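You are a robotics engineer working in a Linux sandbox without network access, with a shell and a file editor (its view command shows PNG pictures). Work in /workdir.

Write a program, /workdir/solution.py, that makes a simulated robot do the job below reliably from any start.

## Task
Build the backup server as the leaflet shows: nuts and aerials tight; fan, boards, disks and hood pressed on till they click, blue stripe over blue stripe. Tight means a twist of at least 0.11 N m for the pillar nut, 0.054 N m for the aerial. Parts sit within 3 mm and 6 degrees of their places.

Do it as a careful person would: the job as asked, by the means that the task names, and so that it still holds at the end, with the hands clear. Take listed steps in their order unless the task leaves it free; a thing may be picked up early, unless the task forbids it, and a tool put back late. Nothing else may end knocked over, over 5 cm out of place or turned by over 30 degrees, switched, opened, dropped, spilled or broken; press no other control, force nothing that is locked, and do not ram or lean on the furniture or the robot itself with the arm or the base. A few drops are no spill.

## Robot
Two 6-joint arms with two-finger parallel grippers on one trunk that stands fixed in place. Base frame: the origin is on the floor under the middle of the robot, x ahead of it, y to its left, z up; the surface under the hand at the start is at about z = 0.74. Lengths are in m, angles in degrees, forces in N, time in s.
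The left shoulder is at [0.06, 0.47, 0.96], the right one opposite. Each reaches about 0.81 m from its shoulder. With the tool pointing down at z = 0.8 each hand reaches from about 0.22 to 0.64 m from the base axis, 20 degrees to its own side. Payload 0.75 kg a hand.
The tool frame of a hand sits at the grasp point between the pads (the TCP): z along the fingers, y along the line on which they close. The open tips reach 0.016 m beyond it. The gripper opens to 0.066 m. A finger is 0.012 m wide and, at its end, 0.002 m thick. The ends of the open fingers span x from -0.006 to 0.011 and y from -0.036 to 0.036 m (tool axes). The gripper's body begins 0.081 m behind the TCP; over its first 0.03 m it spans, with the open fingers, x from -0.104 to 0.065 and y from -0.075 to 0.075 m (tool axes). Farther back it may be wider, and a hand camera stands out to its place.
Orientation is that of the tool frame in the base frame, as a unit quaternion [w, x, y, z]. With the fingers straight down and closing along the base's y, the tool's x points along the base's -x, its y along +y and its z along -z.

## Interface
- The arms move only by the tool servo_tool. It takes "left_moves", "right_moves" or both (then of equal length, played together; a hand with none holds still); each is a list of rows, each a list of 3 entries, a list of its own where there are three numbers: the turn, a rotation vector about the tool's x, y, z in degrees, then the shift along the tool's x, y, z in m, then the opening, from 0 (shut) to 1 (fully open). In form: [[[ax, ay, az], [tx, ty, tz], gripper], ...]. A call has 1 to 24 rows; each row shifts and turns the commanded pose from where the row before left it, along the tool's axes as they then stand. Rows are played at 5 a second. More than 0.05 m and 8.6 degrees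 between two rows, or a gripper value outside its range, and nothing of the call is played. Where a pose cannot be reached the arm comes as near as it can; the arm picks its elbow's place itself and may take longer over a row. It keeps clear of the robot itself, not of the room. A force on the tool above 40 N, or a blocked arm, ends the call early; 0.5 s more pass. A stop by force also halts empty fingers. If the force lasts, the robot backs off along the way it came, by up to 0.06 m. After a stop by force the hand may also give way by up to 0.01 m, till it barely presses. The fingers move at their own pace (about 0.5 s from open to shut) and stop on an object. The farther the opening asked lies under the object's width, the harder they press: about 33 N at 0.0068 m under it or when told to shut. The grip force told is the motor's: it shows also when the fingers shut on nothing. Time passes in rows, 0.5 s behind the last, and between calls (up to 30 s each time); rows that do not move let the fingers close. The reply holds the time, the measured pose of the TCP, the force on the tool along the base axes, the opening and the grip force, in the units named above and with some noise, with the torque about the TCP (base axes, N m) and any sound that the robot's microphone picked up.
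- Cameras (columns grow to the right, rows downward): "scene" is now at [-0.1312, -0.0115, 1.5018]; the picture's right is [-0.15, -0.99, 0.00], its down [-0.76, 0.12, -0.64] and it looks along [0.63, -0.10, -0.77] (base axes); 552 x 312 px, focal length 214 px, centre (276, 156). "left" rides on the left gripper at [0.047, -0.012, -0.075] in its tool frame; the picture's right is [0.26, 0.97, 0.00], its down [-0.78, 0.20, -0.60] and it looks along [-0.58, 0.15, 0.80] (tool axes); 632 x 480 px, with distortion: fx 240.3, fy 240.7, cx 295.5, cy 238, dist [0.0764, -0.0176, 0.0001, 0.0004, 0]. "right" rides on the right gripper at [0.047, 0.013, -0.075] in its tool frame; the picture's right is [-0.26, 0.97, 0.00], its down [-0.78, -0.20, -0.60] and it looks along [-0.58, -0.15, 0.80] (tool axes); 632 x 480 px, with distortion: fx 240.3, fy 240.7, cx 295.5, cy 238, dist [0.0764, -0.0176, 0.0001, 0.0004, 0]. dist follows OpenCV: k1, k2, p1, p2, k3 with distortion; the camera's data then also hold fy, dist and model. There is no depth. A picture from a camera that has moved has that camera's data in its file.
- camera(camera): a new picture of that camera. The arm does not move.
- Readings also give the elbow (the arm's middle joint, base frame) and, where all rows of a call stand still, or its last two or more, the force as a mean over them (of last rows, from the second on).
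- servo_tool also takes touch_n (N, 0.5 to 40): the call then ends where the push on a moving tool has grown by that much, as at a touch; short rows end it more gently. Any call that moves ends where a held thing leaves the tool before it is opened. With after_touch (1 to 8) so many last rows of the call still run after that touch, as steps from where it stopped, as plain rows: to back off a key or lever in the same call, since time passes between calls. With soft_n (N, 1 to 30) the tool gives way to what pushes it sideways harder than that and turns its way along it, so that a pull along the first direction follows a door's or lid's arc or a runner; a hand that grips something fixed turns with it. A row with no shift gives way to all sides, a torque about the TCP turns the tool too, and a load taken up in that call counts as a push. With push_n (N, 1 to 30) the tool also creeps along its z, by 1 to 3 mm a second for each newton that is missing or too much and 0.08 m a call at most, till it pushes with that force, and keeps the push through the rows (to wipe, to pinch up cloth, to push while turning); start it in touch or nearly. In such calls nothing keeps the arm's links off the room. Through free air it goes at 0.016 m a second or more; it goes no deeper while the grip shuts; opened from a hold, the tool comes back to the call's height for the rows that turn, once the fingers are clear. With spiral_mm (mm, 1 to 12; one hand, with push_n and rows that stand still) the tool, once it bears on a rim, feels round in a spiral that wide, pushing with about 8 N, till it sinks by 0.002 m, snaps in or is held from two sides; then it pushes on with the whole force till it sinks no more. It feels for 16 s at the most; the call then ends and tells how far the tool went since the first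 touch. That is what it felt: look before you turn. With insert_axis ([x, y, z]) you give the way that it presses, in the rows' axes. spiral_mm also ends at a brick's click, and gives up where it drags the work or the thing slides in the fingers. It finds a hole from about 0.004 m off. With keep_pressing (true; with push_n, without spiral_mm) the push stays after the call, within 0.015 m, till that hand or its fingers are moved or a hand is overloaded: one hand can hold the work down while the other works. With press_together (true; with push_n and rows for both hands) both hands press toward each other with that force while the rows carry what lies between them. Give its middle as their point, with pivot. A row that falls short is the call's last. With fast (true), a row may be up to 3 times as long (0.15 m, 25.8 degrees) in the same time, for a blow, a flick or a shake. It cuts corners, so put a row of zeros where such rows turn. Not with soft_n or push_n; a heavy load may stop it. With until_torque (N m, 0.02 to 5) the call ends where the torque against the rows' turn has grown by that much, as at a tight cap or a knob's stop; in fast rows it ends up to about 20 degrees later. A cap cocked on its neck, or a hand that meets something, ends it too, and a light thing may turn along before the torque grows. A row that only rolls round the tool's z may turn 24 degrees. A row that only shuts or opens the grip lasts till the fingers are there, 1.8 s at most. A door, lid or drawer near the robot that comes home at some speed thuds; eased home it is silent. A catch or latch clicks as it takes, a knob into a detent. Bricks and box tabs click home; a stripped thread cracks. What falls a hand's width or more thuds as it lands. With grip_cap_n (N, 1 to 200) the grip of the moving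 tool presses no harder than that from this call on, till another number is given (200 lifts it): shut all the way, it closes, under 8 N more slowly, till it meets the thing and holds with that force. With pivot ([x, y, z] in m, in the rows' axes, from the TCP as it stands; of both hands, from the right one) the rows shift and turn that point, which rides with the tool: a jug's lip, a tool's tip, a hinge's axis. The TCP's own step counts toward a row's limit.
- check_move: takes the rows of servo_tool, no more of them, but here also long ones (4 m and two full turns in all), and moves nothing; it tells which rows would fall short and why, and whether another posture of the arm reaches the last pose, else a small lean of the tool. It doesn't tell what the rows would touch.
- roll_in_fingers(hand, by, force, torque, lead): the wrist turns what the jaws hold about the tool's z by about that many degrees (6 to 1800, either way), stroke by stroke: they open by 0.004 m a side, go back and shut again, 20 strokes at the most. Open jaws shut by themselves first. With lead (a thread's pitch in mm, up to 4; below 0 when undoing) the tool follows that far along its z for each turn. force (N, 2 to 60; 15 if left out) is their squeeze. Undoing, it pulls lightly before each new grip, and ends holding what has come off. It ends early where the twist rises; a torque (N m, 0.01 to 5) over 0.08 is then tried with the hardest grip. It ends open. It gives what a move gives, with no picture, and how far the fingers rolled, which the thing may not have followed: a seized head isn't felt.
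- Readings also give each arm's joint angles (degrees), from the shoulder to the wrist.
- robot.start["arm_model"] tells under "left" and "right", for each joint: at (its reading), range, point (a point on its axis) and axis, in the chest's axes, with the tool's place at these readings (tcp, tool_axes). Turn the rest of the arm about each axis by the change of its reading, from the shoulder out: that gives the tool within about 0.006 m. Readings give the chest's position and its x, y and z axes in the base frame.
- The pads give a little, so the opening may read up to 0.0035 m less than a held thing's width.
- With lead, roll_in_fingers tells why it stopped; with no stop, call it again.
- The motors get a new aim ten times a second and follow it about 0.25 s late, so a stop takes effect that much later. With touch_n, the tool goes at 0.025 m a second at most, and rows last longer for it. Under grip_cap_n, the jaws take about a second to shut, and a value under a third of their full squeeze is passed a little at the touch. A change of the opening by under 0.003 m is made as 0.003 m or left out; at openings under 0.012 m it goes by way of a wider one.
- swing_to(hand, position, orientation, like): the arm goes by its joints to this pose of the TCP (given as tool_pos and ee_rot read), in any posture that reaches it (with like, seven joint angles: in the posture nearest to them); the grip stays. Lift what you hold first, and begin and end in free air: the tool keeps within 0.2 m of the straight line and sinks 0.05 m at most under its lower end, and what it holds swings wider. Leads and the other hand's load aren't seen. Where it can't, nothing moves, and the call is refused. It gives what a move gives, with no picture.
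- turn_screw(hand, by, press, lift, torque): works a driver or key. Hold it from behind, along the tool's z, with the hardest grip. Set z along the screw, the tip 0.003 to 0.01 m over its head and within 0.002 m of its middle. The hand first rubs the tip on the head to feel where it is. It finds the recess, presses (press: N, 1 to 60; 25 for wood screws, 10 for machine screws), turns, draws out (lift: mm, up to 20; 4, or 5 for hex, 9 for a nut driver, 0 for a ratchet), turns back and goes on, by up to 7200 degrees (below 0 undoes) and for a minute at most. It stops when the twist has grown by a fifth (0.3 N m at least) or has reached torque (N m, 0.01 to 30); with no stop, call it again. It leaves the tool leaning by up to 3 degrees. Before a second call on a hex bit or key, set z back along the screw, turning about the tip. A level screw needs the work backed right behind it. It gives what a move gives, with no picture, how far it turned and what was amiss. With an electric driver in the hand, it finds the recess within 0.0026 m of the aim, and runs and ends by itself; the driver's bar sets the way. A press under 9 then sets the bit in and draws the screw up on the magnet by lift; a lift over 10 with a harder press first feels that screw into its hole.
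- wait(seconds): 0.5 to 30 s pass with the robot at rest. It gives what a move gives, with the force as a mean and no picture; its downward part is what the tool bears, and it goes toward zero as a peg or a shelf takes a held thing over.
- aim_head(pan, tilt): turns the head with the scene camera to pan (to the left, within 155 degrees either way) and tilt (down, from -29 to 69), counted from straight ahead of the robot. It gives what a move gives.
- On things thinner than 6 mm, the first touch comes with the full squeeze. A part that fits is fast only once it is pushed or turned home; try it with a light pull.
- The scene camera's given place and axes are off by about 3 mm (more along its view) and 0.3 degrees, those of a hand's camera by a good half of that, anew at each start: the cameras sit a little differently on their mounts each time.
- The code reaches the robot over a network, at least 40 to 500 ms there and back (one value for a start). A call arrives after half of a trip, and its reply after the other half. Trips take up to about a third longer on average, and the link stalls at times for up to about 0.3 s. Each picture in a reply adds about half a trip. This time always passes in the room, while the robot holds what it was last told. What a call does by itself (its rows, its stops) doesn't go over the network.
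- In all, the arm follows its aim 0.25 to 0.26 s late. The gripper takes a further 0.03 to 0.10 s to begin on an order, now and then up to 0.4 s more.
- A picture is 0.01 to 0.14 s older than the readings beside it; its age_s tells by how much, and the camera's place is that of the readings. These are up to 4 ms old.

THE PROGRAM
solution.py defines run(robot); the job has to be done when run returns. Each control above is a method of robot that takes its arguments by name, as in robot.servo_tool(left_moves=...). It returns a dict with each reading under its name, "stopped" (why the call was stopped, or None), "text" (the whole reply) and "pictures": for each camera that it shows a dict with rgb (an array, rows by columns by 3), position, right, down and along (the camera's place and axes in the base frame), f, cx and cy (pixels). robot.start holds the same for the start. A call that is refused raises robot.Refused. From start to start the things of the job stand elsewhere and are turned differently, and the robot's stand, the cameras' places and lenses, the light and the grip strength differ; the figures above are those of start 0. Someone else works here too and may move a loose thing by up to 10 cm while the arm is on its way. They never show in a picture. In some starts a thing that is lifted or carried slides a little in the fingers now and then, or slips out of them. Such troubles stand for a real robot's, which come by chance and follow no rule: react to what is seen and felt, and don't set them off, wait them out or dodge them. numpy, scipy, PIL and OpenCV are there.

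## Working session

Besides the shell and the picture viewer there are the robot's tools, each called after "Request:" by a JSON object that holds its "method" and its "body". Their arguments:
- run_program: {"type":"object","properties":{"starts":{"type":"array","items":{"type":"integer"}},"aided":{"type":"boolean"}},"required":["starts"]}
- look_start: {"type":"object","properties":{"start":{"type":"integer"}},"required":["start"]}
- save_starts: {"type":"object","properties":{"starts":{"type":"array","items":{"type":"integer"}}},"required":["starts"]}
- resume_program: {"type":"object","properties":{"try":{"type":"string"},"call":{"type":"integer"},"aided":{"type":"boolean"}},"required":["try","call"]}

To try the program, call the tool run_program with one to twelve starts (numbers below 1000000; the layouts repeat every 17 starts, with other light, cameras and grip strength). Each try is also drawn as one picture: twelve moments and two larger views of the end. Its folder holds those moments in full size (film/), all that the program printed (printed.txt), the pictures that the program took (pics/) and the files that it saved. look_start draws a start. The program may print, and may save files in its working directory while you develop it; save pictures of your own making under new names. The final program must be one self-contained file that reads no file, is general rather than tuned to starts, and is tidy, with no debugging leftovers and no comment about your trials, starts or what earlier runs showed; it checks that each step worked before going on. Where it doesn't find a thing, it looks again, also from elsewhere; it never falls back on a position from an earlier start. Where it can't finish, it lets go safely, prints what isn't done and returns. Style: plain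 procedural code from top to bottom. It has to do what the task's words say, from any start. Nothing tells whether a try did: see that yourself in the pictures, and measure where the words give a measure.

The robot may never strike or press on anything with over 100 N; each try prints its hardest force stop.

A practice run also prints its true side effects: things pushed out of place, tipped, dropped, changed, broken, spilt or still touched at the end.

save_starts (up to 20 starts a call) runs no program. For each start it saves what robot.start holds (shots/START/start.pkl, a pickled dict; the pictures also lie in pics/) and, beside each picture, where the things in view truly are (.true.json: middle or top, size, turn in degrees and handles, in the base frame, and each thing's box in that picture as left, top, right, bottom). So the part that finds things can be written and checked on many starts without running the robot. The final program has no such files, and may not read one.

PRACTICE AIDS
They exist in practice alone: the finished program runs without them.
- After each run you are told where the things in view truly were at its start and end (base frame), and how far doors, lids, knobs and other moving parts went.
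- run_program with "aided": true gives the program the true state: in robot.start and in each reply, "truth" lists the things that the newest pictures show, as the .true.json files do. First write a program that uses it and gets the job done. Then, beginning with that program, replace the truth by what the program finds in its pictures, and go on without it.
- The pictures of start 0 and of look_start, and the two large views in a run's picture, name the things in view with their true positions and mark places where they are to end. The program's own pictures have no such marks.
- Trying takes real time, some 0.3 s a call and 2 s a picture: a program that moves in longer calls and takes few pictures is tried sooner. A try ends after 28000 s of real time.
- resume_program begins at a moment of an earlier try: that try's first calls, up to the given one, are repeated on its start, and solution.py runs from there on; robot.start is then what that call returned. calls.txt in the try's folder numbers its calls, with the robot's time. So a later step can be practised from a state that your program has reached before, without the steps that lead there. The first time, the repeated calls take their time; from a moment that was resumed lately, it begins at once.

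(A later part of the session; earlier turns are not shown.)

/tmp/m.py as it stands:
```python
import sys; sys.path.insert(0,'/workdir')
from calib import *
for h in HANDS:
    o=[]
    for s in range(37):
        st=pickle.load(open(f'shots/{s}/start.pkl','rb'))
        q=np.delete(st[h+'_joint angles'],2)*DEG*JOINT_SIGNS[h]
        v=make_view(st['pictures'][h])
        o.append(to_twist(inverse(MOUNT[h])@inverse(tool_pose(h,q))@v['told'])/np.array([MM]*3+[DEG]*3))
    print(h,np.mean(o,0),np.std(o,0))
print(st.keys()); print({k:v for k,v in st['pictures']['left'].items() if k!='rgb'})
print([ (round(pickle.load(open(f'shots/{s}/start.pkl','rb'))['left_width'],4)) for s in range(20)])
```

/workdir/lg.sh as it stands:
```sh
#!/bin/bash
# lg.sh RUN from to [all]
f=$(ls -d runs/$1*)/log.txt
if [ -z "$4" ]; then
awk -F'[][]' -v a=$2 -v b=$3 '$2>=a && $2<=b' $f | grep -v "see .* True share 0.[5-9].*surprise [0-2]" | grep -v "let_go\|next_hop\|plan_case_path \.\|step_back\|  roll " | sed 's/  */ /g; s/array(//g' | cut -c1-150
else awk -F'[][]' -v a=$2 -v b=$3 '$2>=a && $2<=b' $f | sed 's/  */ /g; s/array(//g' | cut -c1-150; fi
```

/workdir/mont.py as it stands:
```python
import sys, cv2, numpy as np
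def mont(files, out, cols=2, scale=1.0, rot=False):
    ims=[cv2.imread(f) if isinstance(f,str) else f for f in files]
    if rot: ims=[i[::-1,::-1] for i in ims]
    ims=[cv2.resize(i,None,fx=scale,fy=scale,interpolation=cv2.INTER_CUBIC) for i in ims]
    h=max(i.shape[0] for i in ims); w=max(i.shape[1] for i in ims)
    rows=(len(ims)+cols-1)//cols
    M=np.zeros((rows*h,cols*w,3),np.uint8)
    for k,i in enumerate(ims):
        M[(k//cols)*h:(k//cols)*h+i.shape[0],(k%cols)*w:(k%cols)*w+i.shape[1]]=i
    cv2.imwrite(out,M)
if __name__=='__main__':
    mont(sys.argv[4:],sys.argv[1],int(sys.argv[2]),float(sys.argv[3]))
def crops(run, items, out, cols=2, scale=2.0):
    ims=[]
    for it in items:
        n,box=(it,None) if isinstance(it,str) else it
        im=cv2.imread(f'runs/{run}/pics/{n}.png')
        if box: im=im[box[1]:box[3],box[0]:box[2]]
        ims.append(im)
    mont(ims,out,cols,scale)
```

```bash
cd /workdir && cat src/47_search.py
```

```text
# ---------------------------------------------------------------- searching the table

CELL = 3 * MM
CELLS = np.stack(np.meshgrid(np.arange(0.14, 0.72, CELL), np.arange(-0.45, 0.60, CELL), indexing="ij"), -1)
LYING = {"nut": at(-20, 0, 4.46) @ spin(Y, 82.3 * DEG), "aerial": at(-40, 0, 7.1) @ spin(Y, 91.8 * DEG)}
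# The colour that gives a thing away, the height at which it shows (mm), and the turns that its patch leaves open.
SIGNS = {"case": ("board", 10, (0, 180)), "hood": ("hood", 86, (0, 180)), "card holder": ("wood", 14, (0, 180)),
         "peg holder": ("wood", 14, (0, 180)), "fan": ("red", 10, (0, 22, 45, 67)), "nut": ("brass", 8, (0, 180)),
         "heat sink": ("fins", 20, (0, 22, 45, 67, 90, 112, 135, 157)),
         "aerial": ("black", 8, (0, 180))}


def rests_of(name):
    """The ways in which a thing may rest on the table."""
    return ([LYING[kind_of(name)]] if kind_of(name) in LYING else []) + [np.eye(4)]


def tint(rgb):
    """Redness, blueness and brightness, as logarithms against the table's colour."""
    level = np.log((np.asarray(rgb, np.float32) + 8) / (np.array(LOOKS["table"][0], np.float32) + 8))
    return np.stack([level[..., 0] - level[..., 1], level[..., 2] - level[..., 1], level[..., 1]], -1)


def likeness(view, look):
    """How much each pixel looks like this material, from 0 to 1."""
    if "tint" not in view:
        view["tint"] = tint(view["image"] / view["gain"].astype(np.float32))
    aim = tint(LOOKS[{"fins": "table", "black": "soot"}.get(look, look)][0])
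    colour, strength = view["tint"][..., :2], norm(aim[:2])
    if strength < 0.2:
        off = (view["tint"] - aim) / (0.07 + 0.1 * strength, 0.07 + 0.1 * strength, {"table": 0.5, "hood": 0.3, "black": 0.45}.get(look, 0.7))
    else:
        along, across = colour @ aim[:2] / strength, colour @ (aim[1], -aim[0]) / strength
        off = np.dstack([np.log(np.maximum(along, 1e-3) / strength) / (0.45 if look == "wood" else 0.75),
                         np.arctan2(across, along) / 0.25, (view["tint"][..., 2] - aim[2]) / 0.8])
    like = np.exp(-0.5 * (np.square(np.square(off))).sum(-1)).astype(np.float32)
    if look == "fins":
        grey = np.log(view["rgb"].mean(-1, dtype=np.float32) + 20)
        stripes = cv2.medianBlur(cv2.blur(np.abs(grey - cv2.medianBlur(grey, 5)), (3, 3)), 5)
        like = cv2.blur(like, (5, 5)) * np.clip(stripes / 0.04 - 0.5, 0, 1)
    return like


def camera_of(view):
    node = NODES[view["hand"]]
    return tool_pose(view["hand"], view["joints"] + node["offsets"]) @ NODES[view["hand"] + " camera"]["pose"]


def table_map(views, look, height, but=None):
    """For each cell of the table, the best likeness that any view shows at this height over it.

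    Fingers and shaded walls are black too, so for that look only cells count that nothing known hides.
    """
    points = np.dstack([CELLS, np.full(CELLS.shape[:2], TABLE_Z + height)])
    best = np.zeros(CELLS.shape[:2], np.float32)
    for view in views:
        seen = apply(inverse(camera_of(view)), points)
        pixels = project(view, seen)
        shows = in_picture(view, pixels) & (seen[..., 2] > 0.05)
        if look == "black":
            shows &= SESSION["bare"] > 0.012
            shows[shows] = cast(seen[shows] / seen[shows, 2:], bodies_in(recall(view), but), Z)[0] > seen[shows, 2]
            shows = cv2.erode(shows.astype(np.uint8), np.ones((3, 3)))
        best = np.maximum(best, sample(likeness(view, look), pixels) * shows)
    return best


def stencil(shape, rest, look):
    """The thing from above: positive where it has this look, negative on a band round that patch."""
    size = int(np.abs(apply(rest, [shape["low"], shape["high"]])).max() * 1.5 / CELL + 7)
    inside = np.zeros((2 * size + 1, 2 * size + 1), np.uint8)
    for solid in [solid for solid in shape["solids"] if solid["look"] == look or solid["seen"] == 1]:
        outline = apply(rest, solid_corners(solid))[:, 1::-1] / CELL + size
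        cv2.fillConvexPoly(inside, cv2.convexHull(np.round(outline * 16).astype(np.int32)), int(solid["look"] == look), shift=4)
    outer = cv2.fillConvexPoly(inside.copy(), cv2.convexHull(cv2.findNonZero(inside)), 1)
    band = cv2.dilate(outer, np.ones((11, 11))) - cv2.dilate(outer, np.ones((3, 3)))
    return (inside / inside.sum() - band / band.sum()).astype(np.float32)


def likely_places(name, views, rest, count):
    """The poses on the table at which the views show the most of the thing's colour."""
    look, height, turns = SIGNS[kind_of(name)]
    found = table_map(views, look, height * MM, name)
    for thing in THINGS:
        if thing in NODES and not rides_on(thing, name) and pose_of(thing)[2, 3] < TABLE_Z + 0.05:
            if SIGNS.get(kind_of(thing), ("",))[0] == look or kind_of(thing) in ("hood", "disk"):
                found[covered(thing, CELL)] = 0
    if kind_of(name) == "aerial":
        found += covered("hood", 0) * table_map(views, look, pose_of("hood")[2, 3] - TABLE_Z + (86 + height) * MM, name)
    kernel = stencil(shape_of(name), rest, look)
    yaws = np.arange(0, 360 if name == "case" else 180, 5 if len(turns) < 3 else 30)
    middle = (len(kernel) // 2,) * 2
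    scores = np.array([cv2.filter2D(found, -1, cv2.warpAffine(kernel, cv2.getRotationMatrix2D(middle, float(yaw), 1), kernel.shape),
                                    borderType=cv2.BORDER_CONSTANT) for yaw in yaws])
    best, places = scores.max(0), []
    while len(places) < count and best.max() > 0.15:
        cell = np.unravel_index(best.argmax(), best.shape)
        places.append([flat(*CELLS[cell], (yaws[scores[:, cell[0], cell[1]].argmax()] + extra) * DEG) for extra in turns])
        best[norm(CELLS - CELLS[cell]) < 0.025] = 0
    return places


def best_first(views, name):
    worth = [shown(view, name) for view in views]
    return [views[i] for i in np.argsort(worth)[::-1] if worth[i] > 0.05 * max(worth)]


def support(view, name):
    """The share of a thing's edges that the view shows at their places."""
    eye = inverse(pose_of(recall(view)["hand"] + " camera"))
    pose = eye @ pose_of(name)
    edges = visible_edges(view, shape_of(name), pose, bodies_in(view), eye[:3, 2])
    if len(edges["points"]) < 8:
        return 0.25
    find_edges(view, edges, pose, 4)
    return edge_misfit(view, edges, pose, 2.5)[1].mean()


def stands_out(view, name):
    """From 0 to 1, how well the view's colours tell a rod from what would show without it. Edges alone are too few."""
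    if kind_of(name) not in RODS:
        return 1.0
    eye = inverse(pose_of(recall(view)["hand"] + " camera"))
    points = apply(eye @ pose_of(name), np.outer(np.linspace(0.1, 0.9, 12), shape_of(name)["high"] * Z)[:, None] + 2 * MM * circle(4))
    points = points.reshape(-1, 3)
    (depth, there, _), (behind, gone, _) = (cast(points / points[:, 2:], bodies_in(view, but), eye[:3, 2]) for but in (None, name))
    seen, there, gone = tint(sample(view["image"], project(view, points)[None])[0] / view["gain"]), tint(there), tint(gone)
    shares = ((seen - gone) * (there - gone)).sum(1) / np.maximum(norm(there - gone), 0.1) ** 2
    votes = np.sign(shares - (0.25 if kind_of(name) == "nut" else 0.5)) * (norm(there - gone) > 0.6)
    return np.clip(2.5 * votes[depth < behind].sum() / max((depth < behind).sum(), 8), 0, 1)


def stored_in(holder):
    return [part for part in STORES if STORES[part][0] == holder and part not in SESSION["origins"]]


def lay(name, place, rest, shifts, turns):
    """Notes a thing as resting on the table; a holder is noted with its parts."""
    rolls = kind_of(name) in RODS and rest[2, 2] < 0.9
    note(name, None, place @ rest,
         spread_about(inverse(rest), (shifts, shifts, 7 if rolls else 0.2), (0.1, 15 if rolls else 0.1, turns)))
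    for part in stored_in(name):
        note(part, name, STORES[part][1], spread((0.5, 0.5, 0.2), 1.0))


def on_top(name, place, rest):
    """The place, lifted till the thing lies on what is there."""
    lifted = frame(p=np.outer(np.arange(0, 0.11, 2 * MM), Z)) @ place
    return lifted[(clearance(lifted @ rest, balls_of(name), [name], table=False) > -1.5 * MM).argmax()]


def credit(name):
    """How credible a thing is where it is noted: not at all where its twin is, and less where the fingers have missed it."""
    if any(kind_of(twin) == kind_of(name) and norm(between(twin, name)[:3, 3]) < 8 * MM
           for twin in THINGS if twin in NODES and twin != name):
        return 0
    return 0.75 ** sum(missed == name and norm(place - pose_of(name)[:3, 3]) < 0.012 for missed, place in SESSION["misses"])


def trial_places(name, views, rest):
    """Fits a thing at its likely places. Gives each one that a view bears out, with its score."""
    trials, turns = [], 3 if name in LARGE else 9
    for places in likely_places(name, views, rest, 3):
        if name not in LARGE:
            tops = [on_top(name, place, rest) for place in places]
            places = [top for top in tops if top[2, 3] > TABLE_Z + 4 * MM] + places
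        lay(name, places[0], rest, 4, turns)
        for view in best_first(views, name)[:1 if name in LARGE else 2]:
            for place in places:
                lay(name, place, rest, 4, turns)
                fit = fit_thing(recall(view), name)
                if fit is not None and fit["share"] > 0.3:
                    NODES[name]["pose"] = pose_of(view["hand"] + " camera") @ fit["pose"]
                    shares = [fit["share"]] + [support(view, part) for part in stored_in(name)]
                    score = np.mean(shares) * (1 - 5 / len(fit["edges"]["points"])) * stands_out(view, name)
                    trials += [(score * credit(name), place, rest, turns)] if score > 0.36 and credit(name) else []
        if trials and max(trial[0] for trial in trials) > 0.62:
            break
    return trials


def search(name, views, rests):
    """Looks for a thing anywhere on the table, resting in one of these ways, and notes it. False if no view shows it."""
    before = beliefs()
    trials = [trial for rest in rests for trial in trial_places(name, views, rest)]
    if not trials:
        believe(*before)
        return False
    place, rest, turns = max(trials, key=lambda trial: trial[0])[1:]
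    lay(name, place, rest, 4, turns)
    for view in best_first(views, name):
        notice(recall(view), name)
    return True


def ground(name):
    """Takes in that a loose part touches what lies under it."""
    drops = np.arange(10, -18, -0.25) * MM
    gaps = clearance(frame(p=np.outer(drops, Z)) @ pose_of(name), balls_of(name), [name])
    clear = gaps > min(gaps[0] - 0.1 * MM, 0)
    if not clear.all():
        level = frame(pose_of(name)[:3, :3].T)
        insist(None, name, above(pose_of(name), drops[clear.argmin()]), spread_about(level, (50, 50, 0.4), 90))


def think_again(views):
    """Goes through the views once more from the present estimate, which is now near enough for every fit."""
    DOUBT[:] = 0
    for hand in HANDS:
        loosen(hand, WOBBLE)
        loosen(hand + " camera", MOUNT_DOUBT)
        loosen(hand + " joints", 0.15 * OFFSETS_DOUBT)
    calibrate(views)
    found = [name for name in THINGS if name in NODES and NODES[name]["parent"] is None]
    for name in found:
        rest = rests_of(name)[0]
        lay(name, pose_of(name) @ inverse(rest), rest, 4, 3)
    for name in found:
        for view in best_first(views, name):
            notice(recall(view), name)
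        if kind_of(name) in RODS:
            ground(name)


def distance_from(cells):
    return cv2.distanceTransform((~cells).astype(np.uint8), cv2.DIST_L2, 5) * CELL


def covered(name, margin, pose=None):
    """The cells of the table that lie under a thing or within this margin of it."""
    shape, pose = shape_of(name), pose_of(name) if pose is None else pose
    corners = apply(pose, shape["low"] + (shape["high"] - shape["low"]) * np.array(list(np.ndindex(2, 2, 2))))
    cells = np.zeros(CELLS.shape[:2], np.uint8)
    cv2.fillConvexPoly(cells, cv2.convexHull(np.round((corners[:, :2] - CELLS[0, 0])[:, ::-1] / CELL).astype(np.int32)), 1)
    return distance_from(cells > 0) <= margin


def map_the_table(views):
    """Notes for each cell how far it is from the table's edges and from things that are no part of the job."""
    bare = table_map(views, "table", 0) > 0.3
    under = np.any([covered(name, 0) for name in THINGS], axis=0)
    rows, columns = np.flatnonzero(under.any(1)), np.flatnonzero(under.any(0))
    SESSION["far"] = CELLS[rows[-1], 0, 0] + 0.01
    bare |= np.any([covered(name, 0.045 if name == "hood" else 0.02) for name in THINGS], axis=0)
    near = np.flatnonzero(bare[:, columns[0]:columns[-1]].mean(1) > 0.75)[0]
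    SESSION["near"] = CELLS[near, 0, 0]
    bare[:near] = bare[rows[-1] + 4:] = bare[:, :max(columns[0] - 3, 0)] = False
    bare = cv2.medianBlur(bare.astype(np.uint8), 5)
    SESSION["bare"] = cv2.distanceTransform(np.pad(bare, 1), cv2.DIST_L2, 5)[1:-1, 1:-1] * CELL


def camera_at(x, y, z, tip, swivel):
    """A hand's camera that looks down, tipped forward and swivelled by so many degrees."""
    return frame(turn(Z, swivel * DEG) @ turn(Y, -tip * DEG) @ np.array([[0, 1, 0], [1, 0, 0], [0, 0, -1]]), (x, y, z))


LOOKOUTS = ({"left": ((0.30, 0.13, 1.09, 22, 0), (0.31, 0.10, 1.12, 48, -10), (0.33, 0.33, 1.12, 50, 5), (0.29, 0.32, 1.13, 28, 0)),
             "right": ((0.30, -0.13, 1.09, 20, 0), (0.28, -0.06, 1.12, 38, 10), (0.34, -0.14, 1.12, 52, 0))},
            {"left": ((0.42, 0.19, 1.08, 38, -30), (0.47, 0.32, 1.08, 34, 0), (0.29, 0.05, 1.08, 24, -20), (0.38, 0.46, 1.10, 25, 0)),
             "right": ((0.42, -0.19, 1.08, 38, 30), (0.47, -0.33, 1.08, 32, 10), (0.30, -0.30, 1.08, 15, 0))})


def views_from(lookouts):
    views = []
    for hand in HANDS:
        if held_by(hand) != "hood":
            park(other(hand))
            if not held_by(hand):
                set_width(hand, FULL_WIDTH)
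            for lookout in lookouts[hand]:
                travel(hand, joints_for(hand, camera_at(*lookout) @ inverse(MOUNTS[hand])))
                views.append(take_view(hand))
            park(hand)
    return views


def first_survey():
    """Finds all that the job needs, and maps the table."""
    views = []
    for lookouts in LOOKOUTS:
        views += views_from(lookouts)
        calibrate(views)
        missing = [name for name in LARGE + ("fan", "heat sink", "nut 1", "nut 2")
                   if name not in NODES and not search(name, views, rests_of(name)[:1])]
        if not missing:
            think_again(views)
            map_the_table(views)
        back_to_now()
        if not missing:
            return
    raise Trouble("not found: " + ", ".join(missing))


def still_near(name, views):
    """Looks for a thing within a few centimetres of where it was."""
    face = face_of(name)
    return any([notice(recall(view), face, creep(shifts, shifts / 2), name)
                for view, shifts in zip(best_first(views, face), (8, 2, 2))])


def sits_on_seat(name):
    """True if a part stands on its seat, whether fast or not."""
    offs = np.array([to_twist(pose) for pose in inverse(SEATS[name][1]) @ between(SEATS[name][0], name) @ seat_turns(name)])
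    return norm(offs * (1, 1, 0.5, 0.02, 0.02, 0.01)).min() < 3.5 * MM


def find_large(name, views):
    """Notes where the views show the case, the hood or a holder that has gone astray. False if they do not."""
    if name in NODES and still_near(name, views):
        return True
    if face_of(name) == name:
        return search(name, views, rests_of(name))
    seat = SEATS["hood"][1]
    if not search("hood", views, [seat]):
        return False
    note("case", None, pose_of("hood") @ inverse(seat), creep(2, 1))
    note("hood", "case", seat, spread(0.2, 0.1))
    return True


def haunts(name):
    """Where a part may be (parent, pose, doubt): where it was, where it was taken from, and on its seat.

    The processor has no colour that gives it away, so it is also tried all round those places.
    """
    base, seat = SEATS[name]
    nodes = [node for node in (NODES.get(name), SESSION["origins"].get(name)) if node]
    if name in SESSION["origins"] and (base == "case" or in_place(base)):
        nodes.append(dict(parent=base, pose=seat @ shift(z=2 * MM)))
    places = [(node["parent"], node["pose"], spread(2, 3)) for node in nodes]
    if name == "processor":
        ends, spots = np.array([(pose_of(parent) @ pose)[:2, 3] for parent, pose, _ in places]), CELLS[::12, ::12].reshape(-1, 2)
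        near = (norm(spots[:, None] - ends).mean(1) < norm(ends - ends.mean(0)).mean() + 0.08) & (SESSION["bare"][::12, ::12].ravel() > 0)
        places += [(None, on_top(name, flat(*spot, 0), np.eye(4)), spread((8, 8, 1), (0.5, 0.5, 18))) for spot in spots[near]]
    return places


def find_small(name, views):
    """Notes where the views best show a part that has gone astray. False if nowhere."""
    before, trials, base = beliefs(), [], SEATS[name][0]
    for haunt in haunts(name) + [None]:
        believe(*before)
        if haunt:
            note(name, *haunt)
            found = any([notice(recall(view), name) for view in best_first(views, name)[:2]])
        else:
            found = kind_of(name) in SIGNS and search(name, views, rests_of(name))
        share = np.mean([support(view, name) * stands_out(view, name) for view in best_first(views, name)[:2]] or 0) if found else 0
        trials += [(share * credit(name), beliefs())] if share > 0.4 and credit(name) else []
    believe(*max(trials, key=lambda trial: trial[0])[1] if trials else before)
    if trials and base in NODES and sits_on_seat(name):
        attach(name, base)
    elif trials and NODES[name]["parent"] in (None, base):
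        attach(name, None)
        ground(name)
    if trials:
        SESSION["origins"].setdefault(name, dict(NODES[name]))
    return bool(trials)


def find_strays():
    """Looks all over the table for the things that have gone astray."""
    views = []
    for lookouts in LOOKOUTS:
        if not SESSION["astray"]:
            return
        views += views_from(lookouts)
        for name in LARGE:
            if name not in SESSION["astray"] and NODES[name]["parent"] is None:
                still_near(name, views)
        for name in sorted(SESSION["astray"], key=lambda name: (name not in LARGE, THINGS.index(name))):
            was = pose_of(name)[:3, 3] if name in NODES else np.zeros(3)
            if (find_large if name in LARGE else find_small)(name, views):
                SESSION["astray"].remove(name)
                if norm(pose_of(name)[:3, 3] - was) < 5 * MM and name not in [missed for missed, _ in SESSION["misses"]]:
                    SESSION["dim"].add(name)
        back_to_now()
    if SESSION["astray"]:
        raise Trouble("nowhere to be seen: " + ", ".join(SESSION["astray"]))
```

```bash
cd /workdir && ./lg.sh 058_start105 156 200 all | head -60; cat m.py; ls runs/058_start105 | head -30
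```

```text
[156] see case True share 0.42 n 624 surprise 0.0 [-0. -0. -0. 0. -0. 0.1]
[156] carrying [430.9 90.9 741.7 83.7 0.4 0.1] [ 0.6 0.1 -0.7 -0.3 -0.2 0.3] load 5.0 F [ 5.4 -5.6 -9.9] T [ 0.41 -0.02 0.01] w 16.0 sq 32 true [0.432
[158] see case False share 0.13 n 757 surprise 3.3 [ 3.4 0.2 -6.4 -1.6 -8. -1.1]
[158] see case False share 0.12 n 732 surprise 2.3 [ 5.7 5.7 -2. -1. -1.9 -1.5]
[158] see case False share 0.17 n 730 surprise 1.7 [10.1 8.8 -1.3 0.9 -1. 0.3]
[158] lose case
[158] PRINT Setback with the processor: the case is not where it was
[158] CHECKPOINT setback1 call 158
[158] step_back
[159] let_go left .
[161] let_go done 1s F [-2.8 3.2 0.1] T [-0.06 -0.03 -0.03] w 24.1 sq 0
[163] see case True share 0.63 n 1153 surprise 0.8 [-0.9 2.3 0. 0.1 0.1 0. ]
[190] find_large case .
[190] find_large done 0s (None, [398., 92., 740.]), np.float64(1.0), 'true [0.399, 0.091, 0.757] yaw 83.0 tilt 0 est-true [-1. 1. 1.]')
[190] plan_case_path . -0.8
[190] plan_case_path done 6s 
[190] draw_case .
[190] pick left case [398 92 740 84 0] lean 0 w 16 at [45. 0. 22.]
[195] see case True share 0.63 n 984 surprise 0.9 [-1. 0.6 0.2 -0.1 -0.1 0.1]
[197] see case True share 0.54 n 923 surprise 0.8 [ 0.2 -0.1 0. -0. 0. 0. ]
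[200] pick done 12s ('F [0.6 1.1 3.8] T [0. 0.06 0.09] w 16.0 sq 33', [-0. , -0. , -0.7, -0. , 0.1, -0. ]))
import sys,cv2,glob
from mont import mont
# usage: m.py run cols scale n[:x0,y0,x1,y1] ...   (n = call number; prefix r for raw picture)
run,cols,sc=sys.argv[1],int(sys.argv[2]),float(sys.argv[3]); ims=[]; box=None
run=glob.glob('runs/'+run+'*')[0]
def raw(n):
    P=sorted(glob.glob(run+'/pics/*.png'),key=lambda f:int(f.split('/')[-1].split('_')[0])); C=[int(l.split()[0].strip(':.')) for l in open(run+'/calls.txt') if 'camera' in l]
    return P[len(P)-len(C)+C.index(n)]
for a in sys.argv[4:]:
    n,*b=a.split(':')
    if b: box=[int(v) for v in b[0].split(',')] if b[0] else None
    if n[0]=='r':
        im=cv2.resize(cv2.imread(raw(int(n[1:]))),None,fx=2,fy=2,interpolation=cv2.INTER_CUBIC)
    else: im=cv2.imread(run+'/see_%04d.jpg'%int(n))
    if box: im=im[2*box[1]:2*box[3],2*box[0]:2*box[2]]
    im=cv2.resize(im,None,fx=sc/2,fy=sc/2,interpolation=cv2.INTER_AREA if sc<2 else cv2.INTER_CUBIC); cv2.putText(im,n,(5,20),0,0.6,(0,255,255),2); ims.append(im)
mont(ims,'v/a.png',cols)
calls.txt
ck_done_aerial_1.pkl
ck_done_aerial_2.pkl
ck_done_disk_1.pkl
ck_done_disk_2.pkl
ck_done_fan.pkl
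ck_done_heat_sink.pkl
ck_done_hood.pkl
ck_done_memory_1.pkl
ck_done_memory_2.pkl
ck_done_nut_1.pkl
ck_done_nut_2.pkl
ck_done_processor.pkl
ck_done_wireless_card.pkl
ck_setback1.pkl
ck_survey.pkl
film
film.png
log.txt
moves.pkl
pics
printed.txt
see_0036.jpg
see_0038.jpg
see_0044.jpg
see_0048.jpg
see_0054.jpg
see_0061.jpg
see_0063.jpg
see_0069.jpg
```

```bash
cd /workdir && cat src/40_arms.py src/42_room.py
```

```text
# ---------------------------------------------------------------- moving the arms

# The joints sag under gravity and have a dead band, so each aim is set beyond its goal by both.
SAG = np.array([[0, 0, 0], [-2.5, -2.1, -0.55], [0, -2.0, -0.5], [0, 0, -2.6], [0, 0, -2.6], [0, 0, 0]]) * DEG
DEAD_BAND = np.array([0.32, 0.15, 0.35, 0.1, 0.07, 0.26]) * DEG
BAND_PER_SAG = np.array([0, 0.55, 0, 0, 0, 0])
FULL_WIDTH = 0.066
LEVERS = np.array([1, 1, 1, 0.05, 0.05, 0.05])

ARMS = {}
SESSION = {}


class Trouble(Exception):
    """A step did not go as it should."""


class OutOfReach(Trouble):
    """A step cannot be done where things now stand."""


def lose(name):
    """Breaks off the step, so that this thing and what it stands on are looked for before the next try."""
    SESSION["astray"] |= {name, root_of(name) if name in NODES else name}
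    raise Trouble("the " + name + " is not where it was")


def listen(reply):
    SESSION["heard"] += "".join(line for line in reply.get("text", "").splitlines() if "heard" in line)
    return reply


def take_readings(reply):
    for hand in HANDS:
        joints = np.delete(reply[hand + "_joint angles"], 2) * DEG * JOINT_SIGNS[hand]
        slope = jacobian(hand, joints)[:3] * 0.035 * DEG
        gap = reply[hand + "_tool_pos"] - tool_pose(hand, joints)[:3, 3]
        joints += slope.T @ np.linalg.solve(slope @ slope.T + (0.08 * MM) ** 2 * np.eye(3), gap) * 0.035 * DEG
        ARMS[hand].update(joints=joints, width=reply[hand + "_width"], squeeze=reply[hand + "_grasp_force"],
                          force=np.array(reply[hand + "_wrist_force"]), torque=np.array(reply[hand + "_wrist_torque"]))
        stand_at(hand, joints)
    return listen(reply)


def sag(hand, joints):
    frames = joint_frames(hand, joints)
    elbow, wrist, tcp = frames[2][:3, 3], frames[3][:3, 3], apply(frames[5], HAND_LENGTH * Z)
    links = np.array([elbow - SHOULDERS[hand], wrist - elbow, tcp - wrist])
    axes = np.array([T[:3, :3] @ axis for T, axis in zip(frames, JOINT_AXES)])
    return (SAG * (axes @ np.cross(links, -Z).T)).sum(1)


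def yielding(hand, joints, wrench):
    """How far the aims must lie beyond the joints for the tool to exert this force and torque."""
    return jacobian(hand, joints).T @ wrench / STIFFNESS


def on_part(hand, joints, force):
    """The wrench at the TCP that puts this force on the middle of the held part."""
    held = held_by(hand)
    lever = tool_pose(hand, joints)[:3, :3] @ NODES[held]["pose"][:3, 3] if held else np.zeros(3)
    return np.r_[force, np.cross(lever, force)]


def lead(hand, joints, ways):
    """How far each aim must lie beyond its joint to move it this way (-1 or 1), or to leave it at rest (0)."""
    droop = sag(hand, joints) + yielding(hand, joints, on_part(hand, joints, ARMS[hand]["load"] * Z))
    low, high = ARMS[hand]["slack"] + ARMS[hand]["drift"] + droop + np.outer((-1, 1), DEAD_BAND + BAND_PER_SAG * np.abs(droop))
    return (high + low) / 2 + ways * np.maximum(high - low, 0) / 2


def check_hold(hand, stopped):
    name = held_by(hand)
    if name and ("left the tool" in (stopped or "") or ARMS[hand]["width"] < 0.2 * ARMS[hand]["grip"]["width"]):
        ARMS[hand]["load"] = 0.0
        pose = pose_of(name)
        del NODES[name]
        if name == "case":
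            note(name, None, flat(pose[0, 3], pose[1, 3], heading(pose)), creep(8, 4))
        lose(name)


def play(hand, rows, aim):
    """Plays rows that end at these joint aims. Gives the reason if the hand was stopped on the way."""
    stopped = None
    while rows and not stopped:
        stopped = take_readings(SESSION["robot"].servo_tool(**{hand + "_moves": rows[:24]}))["stopped"]
        rows = rows[24:]
    ARMS[hand]["aim"] = aim
    if stopped:
        hold_still(hand)
    check_hold(hand, stopped)
    return stopped


def opening_rows(hand, width):
    """The row that brings the fingers to this width while the hand stands still."""
    if width is None:
        return []
    ARMS[hand]["opening"] = float(np.clip(width / FULL_WIDTH, 0, 1))
    return [[[0, 0, 0], [0, 0, 0], ARMS[hand]["opening"]]]


def set_width(hand, width):
    play(hand, opening_rows(hand, width) * 2, ARMS[hand]["aim"])


def send(hand, aims):
    """Leads the hand through these joint aims."""
    rows = []
    for last, aim in zip([ARMS[hand]["aim"]] + aims, aims):
        whole = to_twist(inverse(tool_pose(hand, last)) @ tool_pose(hand, aim))
        count = 1 + int(max(norm(whole[:3]) / 0.045, norm(whole[3:]) / (8 * DEG), np.abs(aim - last).max() / (9 * DEG)))
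        poses = [tool_pose(hand, joints) for joints in np.linspace(last, aim, count + 1)]
        steps = [to_twist(inverse(a) @ b) for a, b in zip(poses, poses[1:])]
        rows += [[(step[3:] / DEG).tolist(), step[:3].tolist(), ARMS[hand]["opening"]] for step in steps]
    return play(hand, rows, aims[-1])


def roll(hand, angle, width=None):
    """Turns the last joint alone to this angle, after bringing the fingers to this width."""
    aim, rows = ARMS[hand]["aim"], opening_rows(hand, width)
    count = 1 + int(abs(angle - aim[5]) / (23 * DEG))
    rows += [[[0, 0, (angle - aim[5]) / count / DEG], [0, 0, 0], ARMS[hand]["opening"]]] * count
    return play(hand, rows, np.r_[aim[:5], angle])


def ways_between(hand, start, goal):
    return np.sign(goal - start) * (np.abs(goal - start) * norm(jacobian(hand, start).T * LEVERS) > 0.2 * MM)


def aims_between(hand, start, goal, rows):
    """Aims that ease the joints from one posture to another, and rest there for a row."""
    ways = ways_between(hand, start, goal)
    shares = (1 - np.cos(np.linspace(0.5 if rows > 3 else 1.5, np.pi, rows + 1)[1:])) / 2
    return [joints + lead(hand, joints, ways) for joints in start + np.outer(np.r_[shares, 1], goal - start)]


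def glide(hand, goal, rows, push=0.0):
    """Moves straight to these joint readings, at the end pushing down with this force if something is in the way."""
    aims = aims_between(hand, ARMS[hand]["joints"], goal, rows)
    if push:
        aims[-1:] = [aims[-1] + yielding(hand, goal, on_part(hand, goal, -push * Z)) * share for share in (0.4, 0.8, 1, 1)]
    return send(hand, aims)


def relax(hand):
    glide(hand, ARMS[hand]["joints"], 1)


def move(hand, stops, pace=0.03, free=True):
    """Moves by way of these joint readings, with this many metres to a row. In free air it learns from its misses."""
    arm, aims = ARMS[hand], []
    for start, goal in zip([arm["joints"]] + stops, stops):
        way = max(norm(jacobian(hand, (start + goal) / 2)[:3] @ (goal - start)), np.abs(goal - start).max() * 0.3)
        arm["drift"] *= 0.85 * np.exp(-way / 0.1)
        aims += aims_between(hand, start, goal, 2 + int(way / pace))
    if send(hand, aims):
        raise Trouble("the " + hand + " hand met something")
    if free:
        ways, short = ways_between(hand, start, goal), np.clip(goal - arm["joints"], -0.6 * DEG, 0.6 * DEG)
        arm["slack"] += np.where([ways < 0, ways > 0], 0.12 * short, 0.04 * short * np.abs(ways))
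        arm["drift"] += 0.4 * short * np.abs(ways)


def settle(hand, goal, tolerance=0.8 * MM, free=True):
    """Brings the joint readings to the goal."""
    for allowed in tolerance * np.linspace(1, 2, 7):
        if norm(jacobian(hand, goal) @ (goal - ARMS[hand]["joints"]) * LEVERS) > allowed:
            move(hand, [goal], 6 * MM, free)


def aim_anew(hand, aim):
    """Sets the joints' aims outright: the sum of many rows strays from them, and a stop loses track of them."""
    pose = tool_pose(hand, aim)
    x, y, z, w = Rotation.from_matrix(pose[:3, :3]).as_quat()
    like = np.insert(aim * JOINT_SIGNS[hand] / DEG, 2, 0)
    try:
        take_readings(SESSION["robot"].swing_to(hand=hand, position=pose[:3, 3].tolist(), orientation=[w, x, y, z], like=like.tolist()))
    except SESSION["robot"].Refused:
        pass
    ARMS[hand]["aim"] = aim


def hold_still(hand):
    aim_anew(hand, ARMS[hand]["joints"] + lead(hand, ARMS[hand]["joints"], 0))


def wake_arms(robot):
    SESSION.update(robot=robot, heard="", astray=set(), dim=set(), origins={}, misses=[])
    note_hands()
    for hand in HANDS:
        ARMS[hand] = dict(opening=1.0, load=0.0, slack=np.zeros((2, 6)), drift=np.zeros(6))
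    take_readings(robot.start)
    for hand in HANDS:
        hold_still(hand)


# ---------------------------------------------------------------- room to move

DECK_FRONT, DECK_TOP = 0.185, 0.836
TIP = np.array([3.3, 0, 16.66]) * MM


def finger_balls():
    """Points on a finger with its pad in y = 0, each with the margin that it is to keep."""
    shares = np.array([0, 0.04, 0.09, 0.15, 0.22, 0.3, 0.4, 0.52, 0.65, 0.8, 1])[:, None]
    edges = (((8.6, 0), (25.5, 1)), ((-1.9, 0), (-24, 5)), ((8.6, 2), (21, 30)), ((-1.9, 2), (-22, 30)), ((3.3, 2), (0, 30)),
             ((3.3, 0), (0, 0)))
    balls = [np.array([*tip, 16.7, 0]) + shares * (np.array([*root, -45, 2]) - [*tip, 16.7, 0]) for tip, root in edges]
    return np.vstack(balls + [(x, y, z, 7) for x in (-22, 0, 24) for y in (8, 24) for z in (-51, -64, -77)]) * MM


def body_balls():
    """The rail of the fingers, the camera before it, the block behind it, and the wrist."""
    rail = [(x, y, -95, 16) for x in (-14, 0, 14) for y in np.linspace(-64, 64, 9)]
    camera = [(x, y, -84, 13) for x in (38, 54) for y in (-13, 13)]
    block = [(x, y, z, 16) for x in (-93, -74, -55) for y in (-15, 0, 15) for z in (-95, -114)]
    return np.array(rail + camera + block + [(0, 0, -130, 40), (0, 0, -165, 48), (0, 0, -200, 55)], float) * MM


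FINGER_BALLS, BODY_BALLS = finger_balls(), body_balls()


def hand_balls(width):
    return np.vstack([(FINGER_BALLS + (0, width / 2, 0, 0)) * (1, side, 1, 1) for side in SIDES] + [BODY_BALLS])


def balls_of(name):
    """Points all over a thing, in its own frame."""
    shape = shape_of(name)
    if "balls" not in shape:
        points = np.vstack([shape["points"]] + [solid_corners(solid) for solid in shape["solids"]])
        pitch = norm(shape["high"] - shape["low"]) / 22
        points = points[np.unique(np.round(points / pitch), axis=0, return_index=True)[1]]
        shape["balls"] = np.c_[points, np.zeros(len(points))]
    return shape["balls"]


def moved_balls(pose, balls):
    return np.c_[apply(pose, balls[:, :3]), balls[:, 3]]


def shape_gaps(shape, points, within):
    """How far points lie outside a shape; exact only where that is less than `within`."""
    gaps = np.maximum(shape["low"] - points, points - shape["high"]).max(-1)
    near = gaps < within
    gaps[near] = np.maximum.reduceat(points[near] @ shape["planes"][:, :3].T + shape["planes"][:, 3], shape["first"], axis=1).min(1)
    return gaps


def clearance(poses, balls, but=(), table=True, enough=0.03):
    """For each pose, the least gap between these balls and the room, leaving out some things and what rides on them."""
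    points = np.einsum("...ij,bj->...bi", poses[..., :3, :3], balls[:, :3]) + poses[..., None, :3, 3]
    x, z = points[..., 0], points[..., 2]
    gaps = np.minimum(np.maximum(x - DECK_FRONT, z - DECK_TOP), 0.8 * (SESSION.get("far", 1) - x) + 0.55 * (z - TABLE_Z))
    gaps = np.minimum(gaps, z - TABLE_Z) if table else gaps
    for name in THINGS:
        if name in NODES and not any(rides_on(name, other) for other in but):
            gaps = np.minimum(gaps, shape_gaps(shape_of(name), apply(inverse(pose_of(name)), points), enough + balls[:, 3]))
    return np.minimum((gaps - balls[:, 3]).min(-1), enough)


def moving_balls(hand):
    """The hand as it is now, with what it holds."""
    held = held_by(hand)
    return np.vstack([hand_balls(ARMS[hand]["width"])] + ([moved_balls(NODES[held]["pose"], balls_of(held))] if held else []))


def true_poses(hand, readings):
    return np.array([tool_pose(hand, joints + NODES[hand]["offsets"]) for joints in readings]) @ NODES[hand]["pose"]


def raised(hand, joints, height):
    """The posture in which the hand is this much higher, drawn back toward its shoulder as far as its reach demands."""
    pose = tool_pose(hand, joints)
    back = unit((SHOULDERS[hand] - pose[:3, 3]) * (1, 1, 0))
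    options = joints_for(hand, frame(p=height * Z + np.outer(np.arange(0, 0.15, 0.005), back)) @ pose)
    options[:, 5] = joints[5] + wrap(options[:, 5] - joints[5])
    return np.clip(options[np.minimum(joint_room(options), 0).argmax()], JOINT_LOW, JOINT_HIGH)


def path_clearance(hand, stops):
    readings = [joints for a, b in zip(stops, stops[1:]) for joints in np.linspace(a, b, 3 + int(np.abs(b - a).max() / (2.5 * DEG)))]
    return clearance(true_poses(hand, readings), moving_balls(hand), [hand]).min()


def travel(hand, goal):
    """Up, across and down to these joint readings, clear of all that is known; a load is carried no higher than needed."""
    start, balls = ARMS[hand]["joints"], moving_balls(hand)
    ends = true_poses(hand, [start, goal])
    lows = [(apply(pose, balls[:, :3])[:, 2] - balls[:, 3]).min() - TABLE_Z for pose in ends]
    paths = [[start, goal]] if norm(ends[0, :3, 3] - ends[1, :3, 3]) < 0.06 and np.abs(goal - start).max() < 0.5 else []
    paths += [[start] + [raised(hand, end, height - low) for end, low in zip((start, goal), lows) if low < height - 0.01] + [goal]
              for height in ((0.035, 0.06, 0.09) if held_by(hand) else ()) + (0.13, 0.17, 0.21, 0.25)]
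    wanted = min(0.8 * clearance(ends, balls, [hand]).min() - 1 * MM, 0.02)
    rooms = [min(path_clearance(hand, path), wanted) for path in paths]
    if max(rooms) < min(wanted, 0):
        raise OutOfReach("there is no free way for the " + hand + " hand")
    move(hand, paths[int(np.argmax(rooms))][1:])
    aim_anew(hand, ARMS[hand]["aim"])


def rise(hand, height):
    move(hand, [raised(hand, ARMS[hand]["joints"], height)], 6 * MM)


def park(hand):
    goal = joints_for(hand, frame(DOWN, (0.28, SHOULDERS[hand][1], 1.04)))
    if np.abs(goal - ARMS[hand]["joints"]).max() > 8 * DEG:
        travel(hand, goal)
```

```bash
cd /workdir && python3 m.py 058_start105 2 1 156 158
```

```text
(no output)
```

View /workdir/v/a.png

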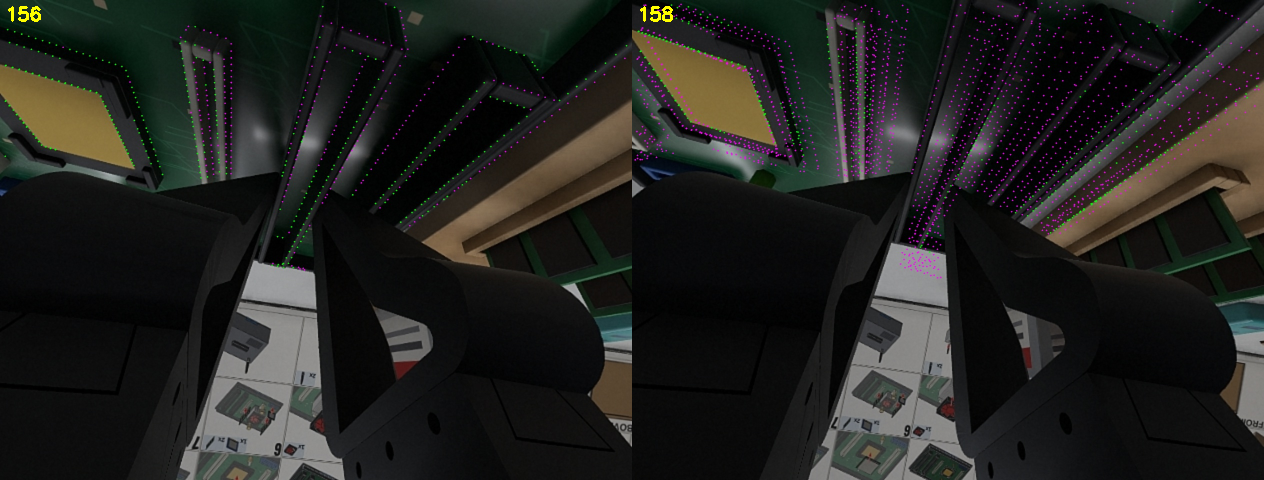

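```bash
cd /workdir && ./lg.sh 058_start90 168 225 | head -40; echo -----; ./lg.sh 058_start96 160 205 | head -24; echo ----; ./lg.sh 058_start96 612 660 | head -20; echo ----; ./lg.sh 058_start97 440 480 | head; echo ---; ./lg.sh 058_start108 85 125 | head -20
```

```text
[172] see nut 2 True share 0.48 n 44 surprise 0.9 [-0.3 -1. -0.1 0.3 -0.9 -0.1]
[176] pick done 8s ('F [-3.2 -3.5 1.7] T [-0.08 0.04 0.03] w 36.2 sq 33', [-0.1, 0. , -0.4, 0. , 0.3, 0. ]))
[178] held processor [-0.1 0.2 -1.3 0.9 0.3 -0.1] true [0.415, -0.107, 0.793] yaw -96.0 tilt 3 est-true [ 3. -0. -0.]
[178] set_down processor
[178] put right [488 -78 740 -75 0]
[179] <servo_tool> stopped in row 6 (right hand): the held thing left the tool; the commanded pose is now the measured one ['stopped in row 6 (right h
[180] lose processor
[180] PRINT Setback with the processor: the processor is not where it was
[180] CHECKPOINT setback2 call 180
[211] find_small processor .
[211] find_small done 5s (None, [481., -87., 740.]), np.float64(1.0), 'true [0.478, -0.084, 0.743] yaw -71.0 tilt 0 est-true [ 3. -3. -1.]')
[211] plan_case_path done 5s 
[211] draw_case .
[211] pick left case [428 37 740 6 0] lean -8 w 16 at [45. 0. 22.]
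[222] pick done 12s ('F [ 4.6 -5.5 -0.8] T [-0.04 -0.03 0.09] w 15.9 sq 33', [-1.4, 0. , 0.5, -0. , -0.4, -0. ]))
[224] carrying [419.2 55.8 740.5 2.2 0.3 0. ] [-1.9 0.2 0.6 0.7 -0.1 -0.3] load 5.0 F [ 8.1 -7.6 -4.2] T [-0.04 -0.13 0.09] w 15.9 sq 33 true [0.415, 
-----
[166] pick done 13s ('F [-2.2 2.2 1.7] T [-0.05 0.01 -0.03] w 14.4 sq 33', [-0.4, -0. , -0.2, 0. , -0.2, 0. ]))
[168] held nut 1 [ 0.5 -0.1 -0.3 0.1 -0.5 -0.2] true [0.272, 0.218, 0.778] yaw 147.0 tilt 82 est-true [ 3. -1. 1.]
[168] put left [296 210 740 75 0]
[172] see nut 1 True share 0.40 n 44 surprise 1.7 [-0.1 -0.2 -0.2 -0.3 -0.6 -0. ]
[172] held nut 1 [ 1. -0.1 -0.6 0.2 -1.1 -0.4] true [0.292, 0.212, 0.786] yaw -68.0 tilt 2 est-true [ 3. -4. 0.]
[172] see nut 2 False share 0.32 n 66 surprise 1.4 [-0.3 -0.4 -0.1 0.4 0.6 -0.1]
[172] see nut 2 False share 0.32 n 66 surprise 1.2 [-0.4 -0.8 0.3 0.4 0.5 -0. ]
[172] see nut 2 False share 0.32 n 67 surprise 1.1 [-0.4 -0.9 0.4 0.4 0.4 -0. ]
[172] lose nut 2
[172] PRINT Setback with the nut 1: the nut 2 is not where it was
[172] CHECKPOINT setback1 call 172
[199] find_small nut 2 .
[199] find_small done 2s (None, [225., 209., 744.]), np.float64(0.15), 'true [0.237, 0.202, 0.747] yaw -156.0 tilt 83 est-true [ 3. -0. -0.]')
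[199] set_down nut 1
[199] put left [ 380 342 740 -135 0]
[203] see nut 1 True share 0.47 n 47 surprise 1.4 [ 0.3 -0.1 -0.3 -0. -0.1 0. ]
[203] held nut 1 [ 1.1 -0.1 -0.4 0.2 -1.3 -0.5] true [0.374, 0.341, 0.785] yaw 79.0 tilt 2 est-true [4. 1. 1.]
----
[617] pick done 11s ('F [2.6 3.1 5.6] T [-0.08 0.21 -0.04] w 15.5 sq 33', [-0.4, -0. , -0.8, -0. , 0.2, -0. ]))
[619] see hood True share 0.47 n 206 surprise 1.6 [-0.6 0.8 -0.2 0.3 0.2 -0.1]
[619] held hood [-0.6 -0.1 -0.5 0.2 -0. -0. ] true [0.48, -0.186, 0.821] yaw -1.0 tilt 0 est-true [ 1. -1. -0.]
[619] line_up right [ 0 0 10 0 0] 0.013900000000000001 False
[620] <servo_tool> stopped in row 4 (right hand): the held thing left the tool; the commanded pose is now the measured one ['stopped in row 4 (right h
[621] lose hood
[621] PRINT Setback with the hood: the hood is not where it was
[621] CHECKPOINT setback2 call 621
[652] find_large hood .
[652] find_large done 1s (None, [ 480., -223., 740.]), np.float64(1.0), 'true [0.477, -0.222, 0.792] yaw 6.0 tilt 0 est-true [ 3. -1. -0.]')
[652] pick right hood [ 480 -223 740 6 0] lean 16 w 14 at [ 0. 0. 96.]
----
[445] BUILT nut 2 True calls 155 real 183 true [0.393, 0.176, 0.783] yaw -133.0 tilt 0 est-true [-6. 1. -0.]
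[445] CHECKPOINT done nut 2 call 445
[445] pick left fan [ 283 103 740 -165 0] lean 0 w 46 at [0. 0. 7.]
[449] see fan False share 0.03 n 177 surprise 0.5 [-0.1 0.4 0.3 0. 0. -0. ]
[449] see fan False share 0.17 n 179 surprise 3.1 [-9.6 -2.1 -0. -0. 0. -0.1]
[449] see fan False share 0.31 n 151 surprise 2.9 [ -9.7 -21.6 0.1 -0.1 0. -0.3]
[449] lose fan
[449] PRINT Setback with the fan: the fan is not where it was
[449] CHECKPOINT setback2 call 449
[476] find_small fan .
---
[92] pick done 16s ('F [0.4 2.6 0.5] T [ 0.02 -0.07 0.02] w 14.6 sq 33', [ 0.9, -0. , -0.1, 0. , 0.1, 0. ]))
[93] <servo_tool> stopped in row 8 (right hand): the held thing left the tool; the commanded pose is now the measured one ['stopped in row 8 (right ha
[94] lose nut 2
[94] PRINT Setback with the processor: the nut 2 is not where it was
[94] CHECKPOINT setback1 call 94
[125] find_small nut 2 .
[125] find_small done 3s (None, [309., 27., 744.]), np.float64(0.13), 'true [0.309, 0.011, 0.747] yaw 19.0 tilt 82 est-true [ 1. -1. -0.]')
[125] plan_case_path done 10s 
[125] pick right nut 2 [309 27 744 -85 83] lean -44 w 15 at [ 0. 0. 28.]
```

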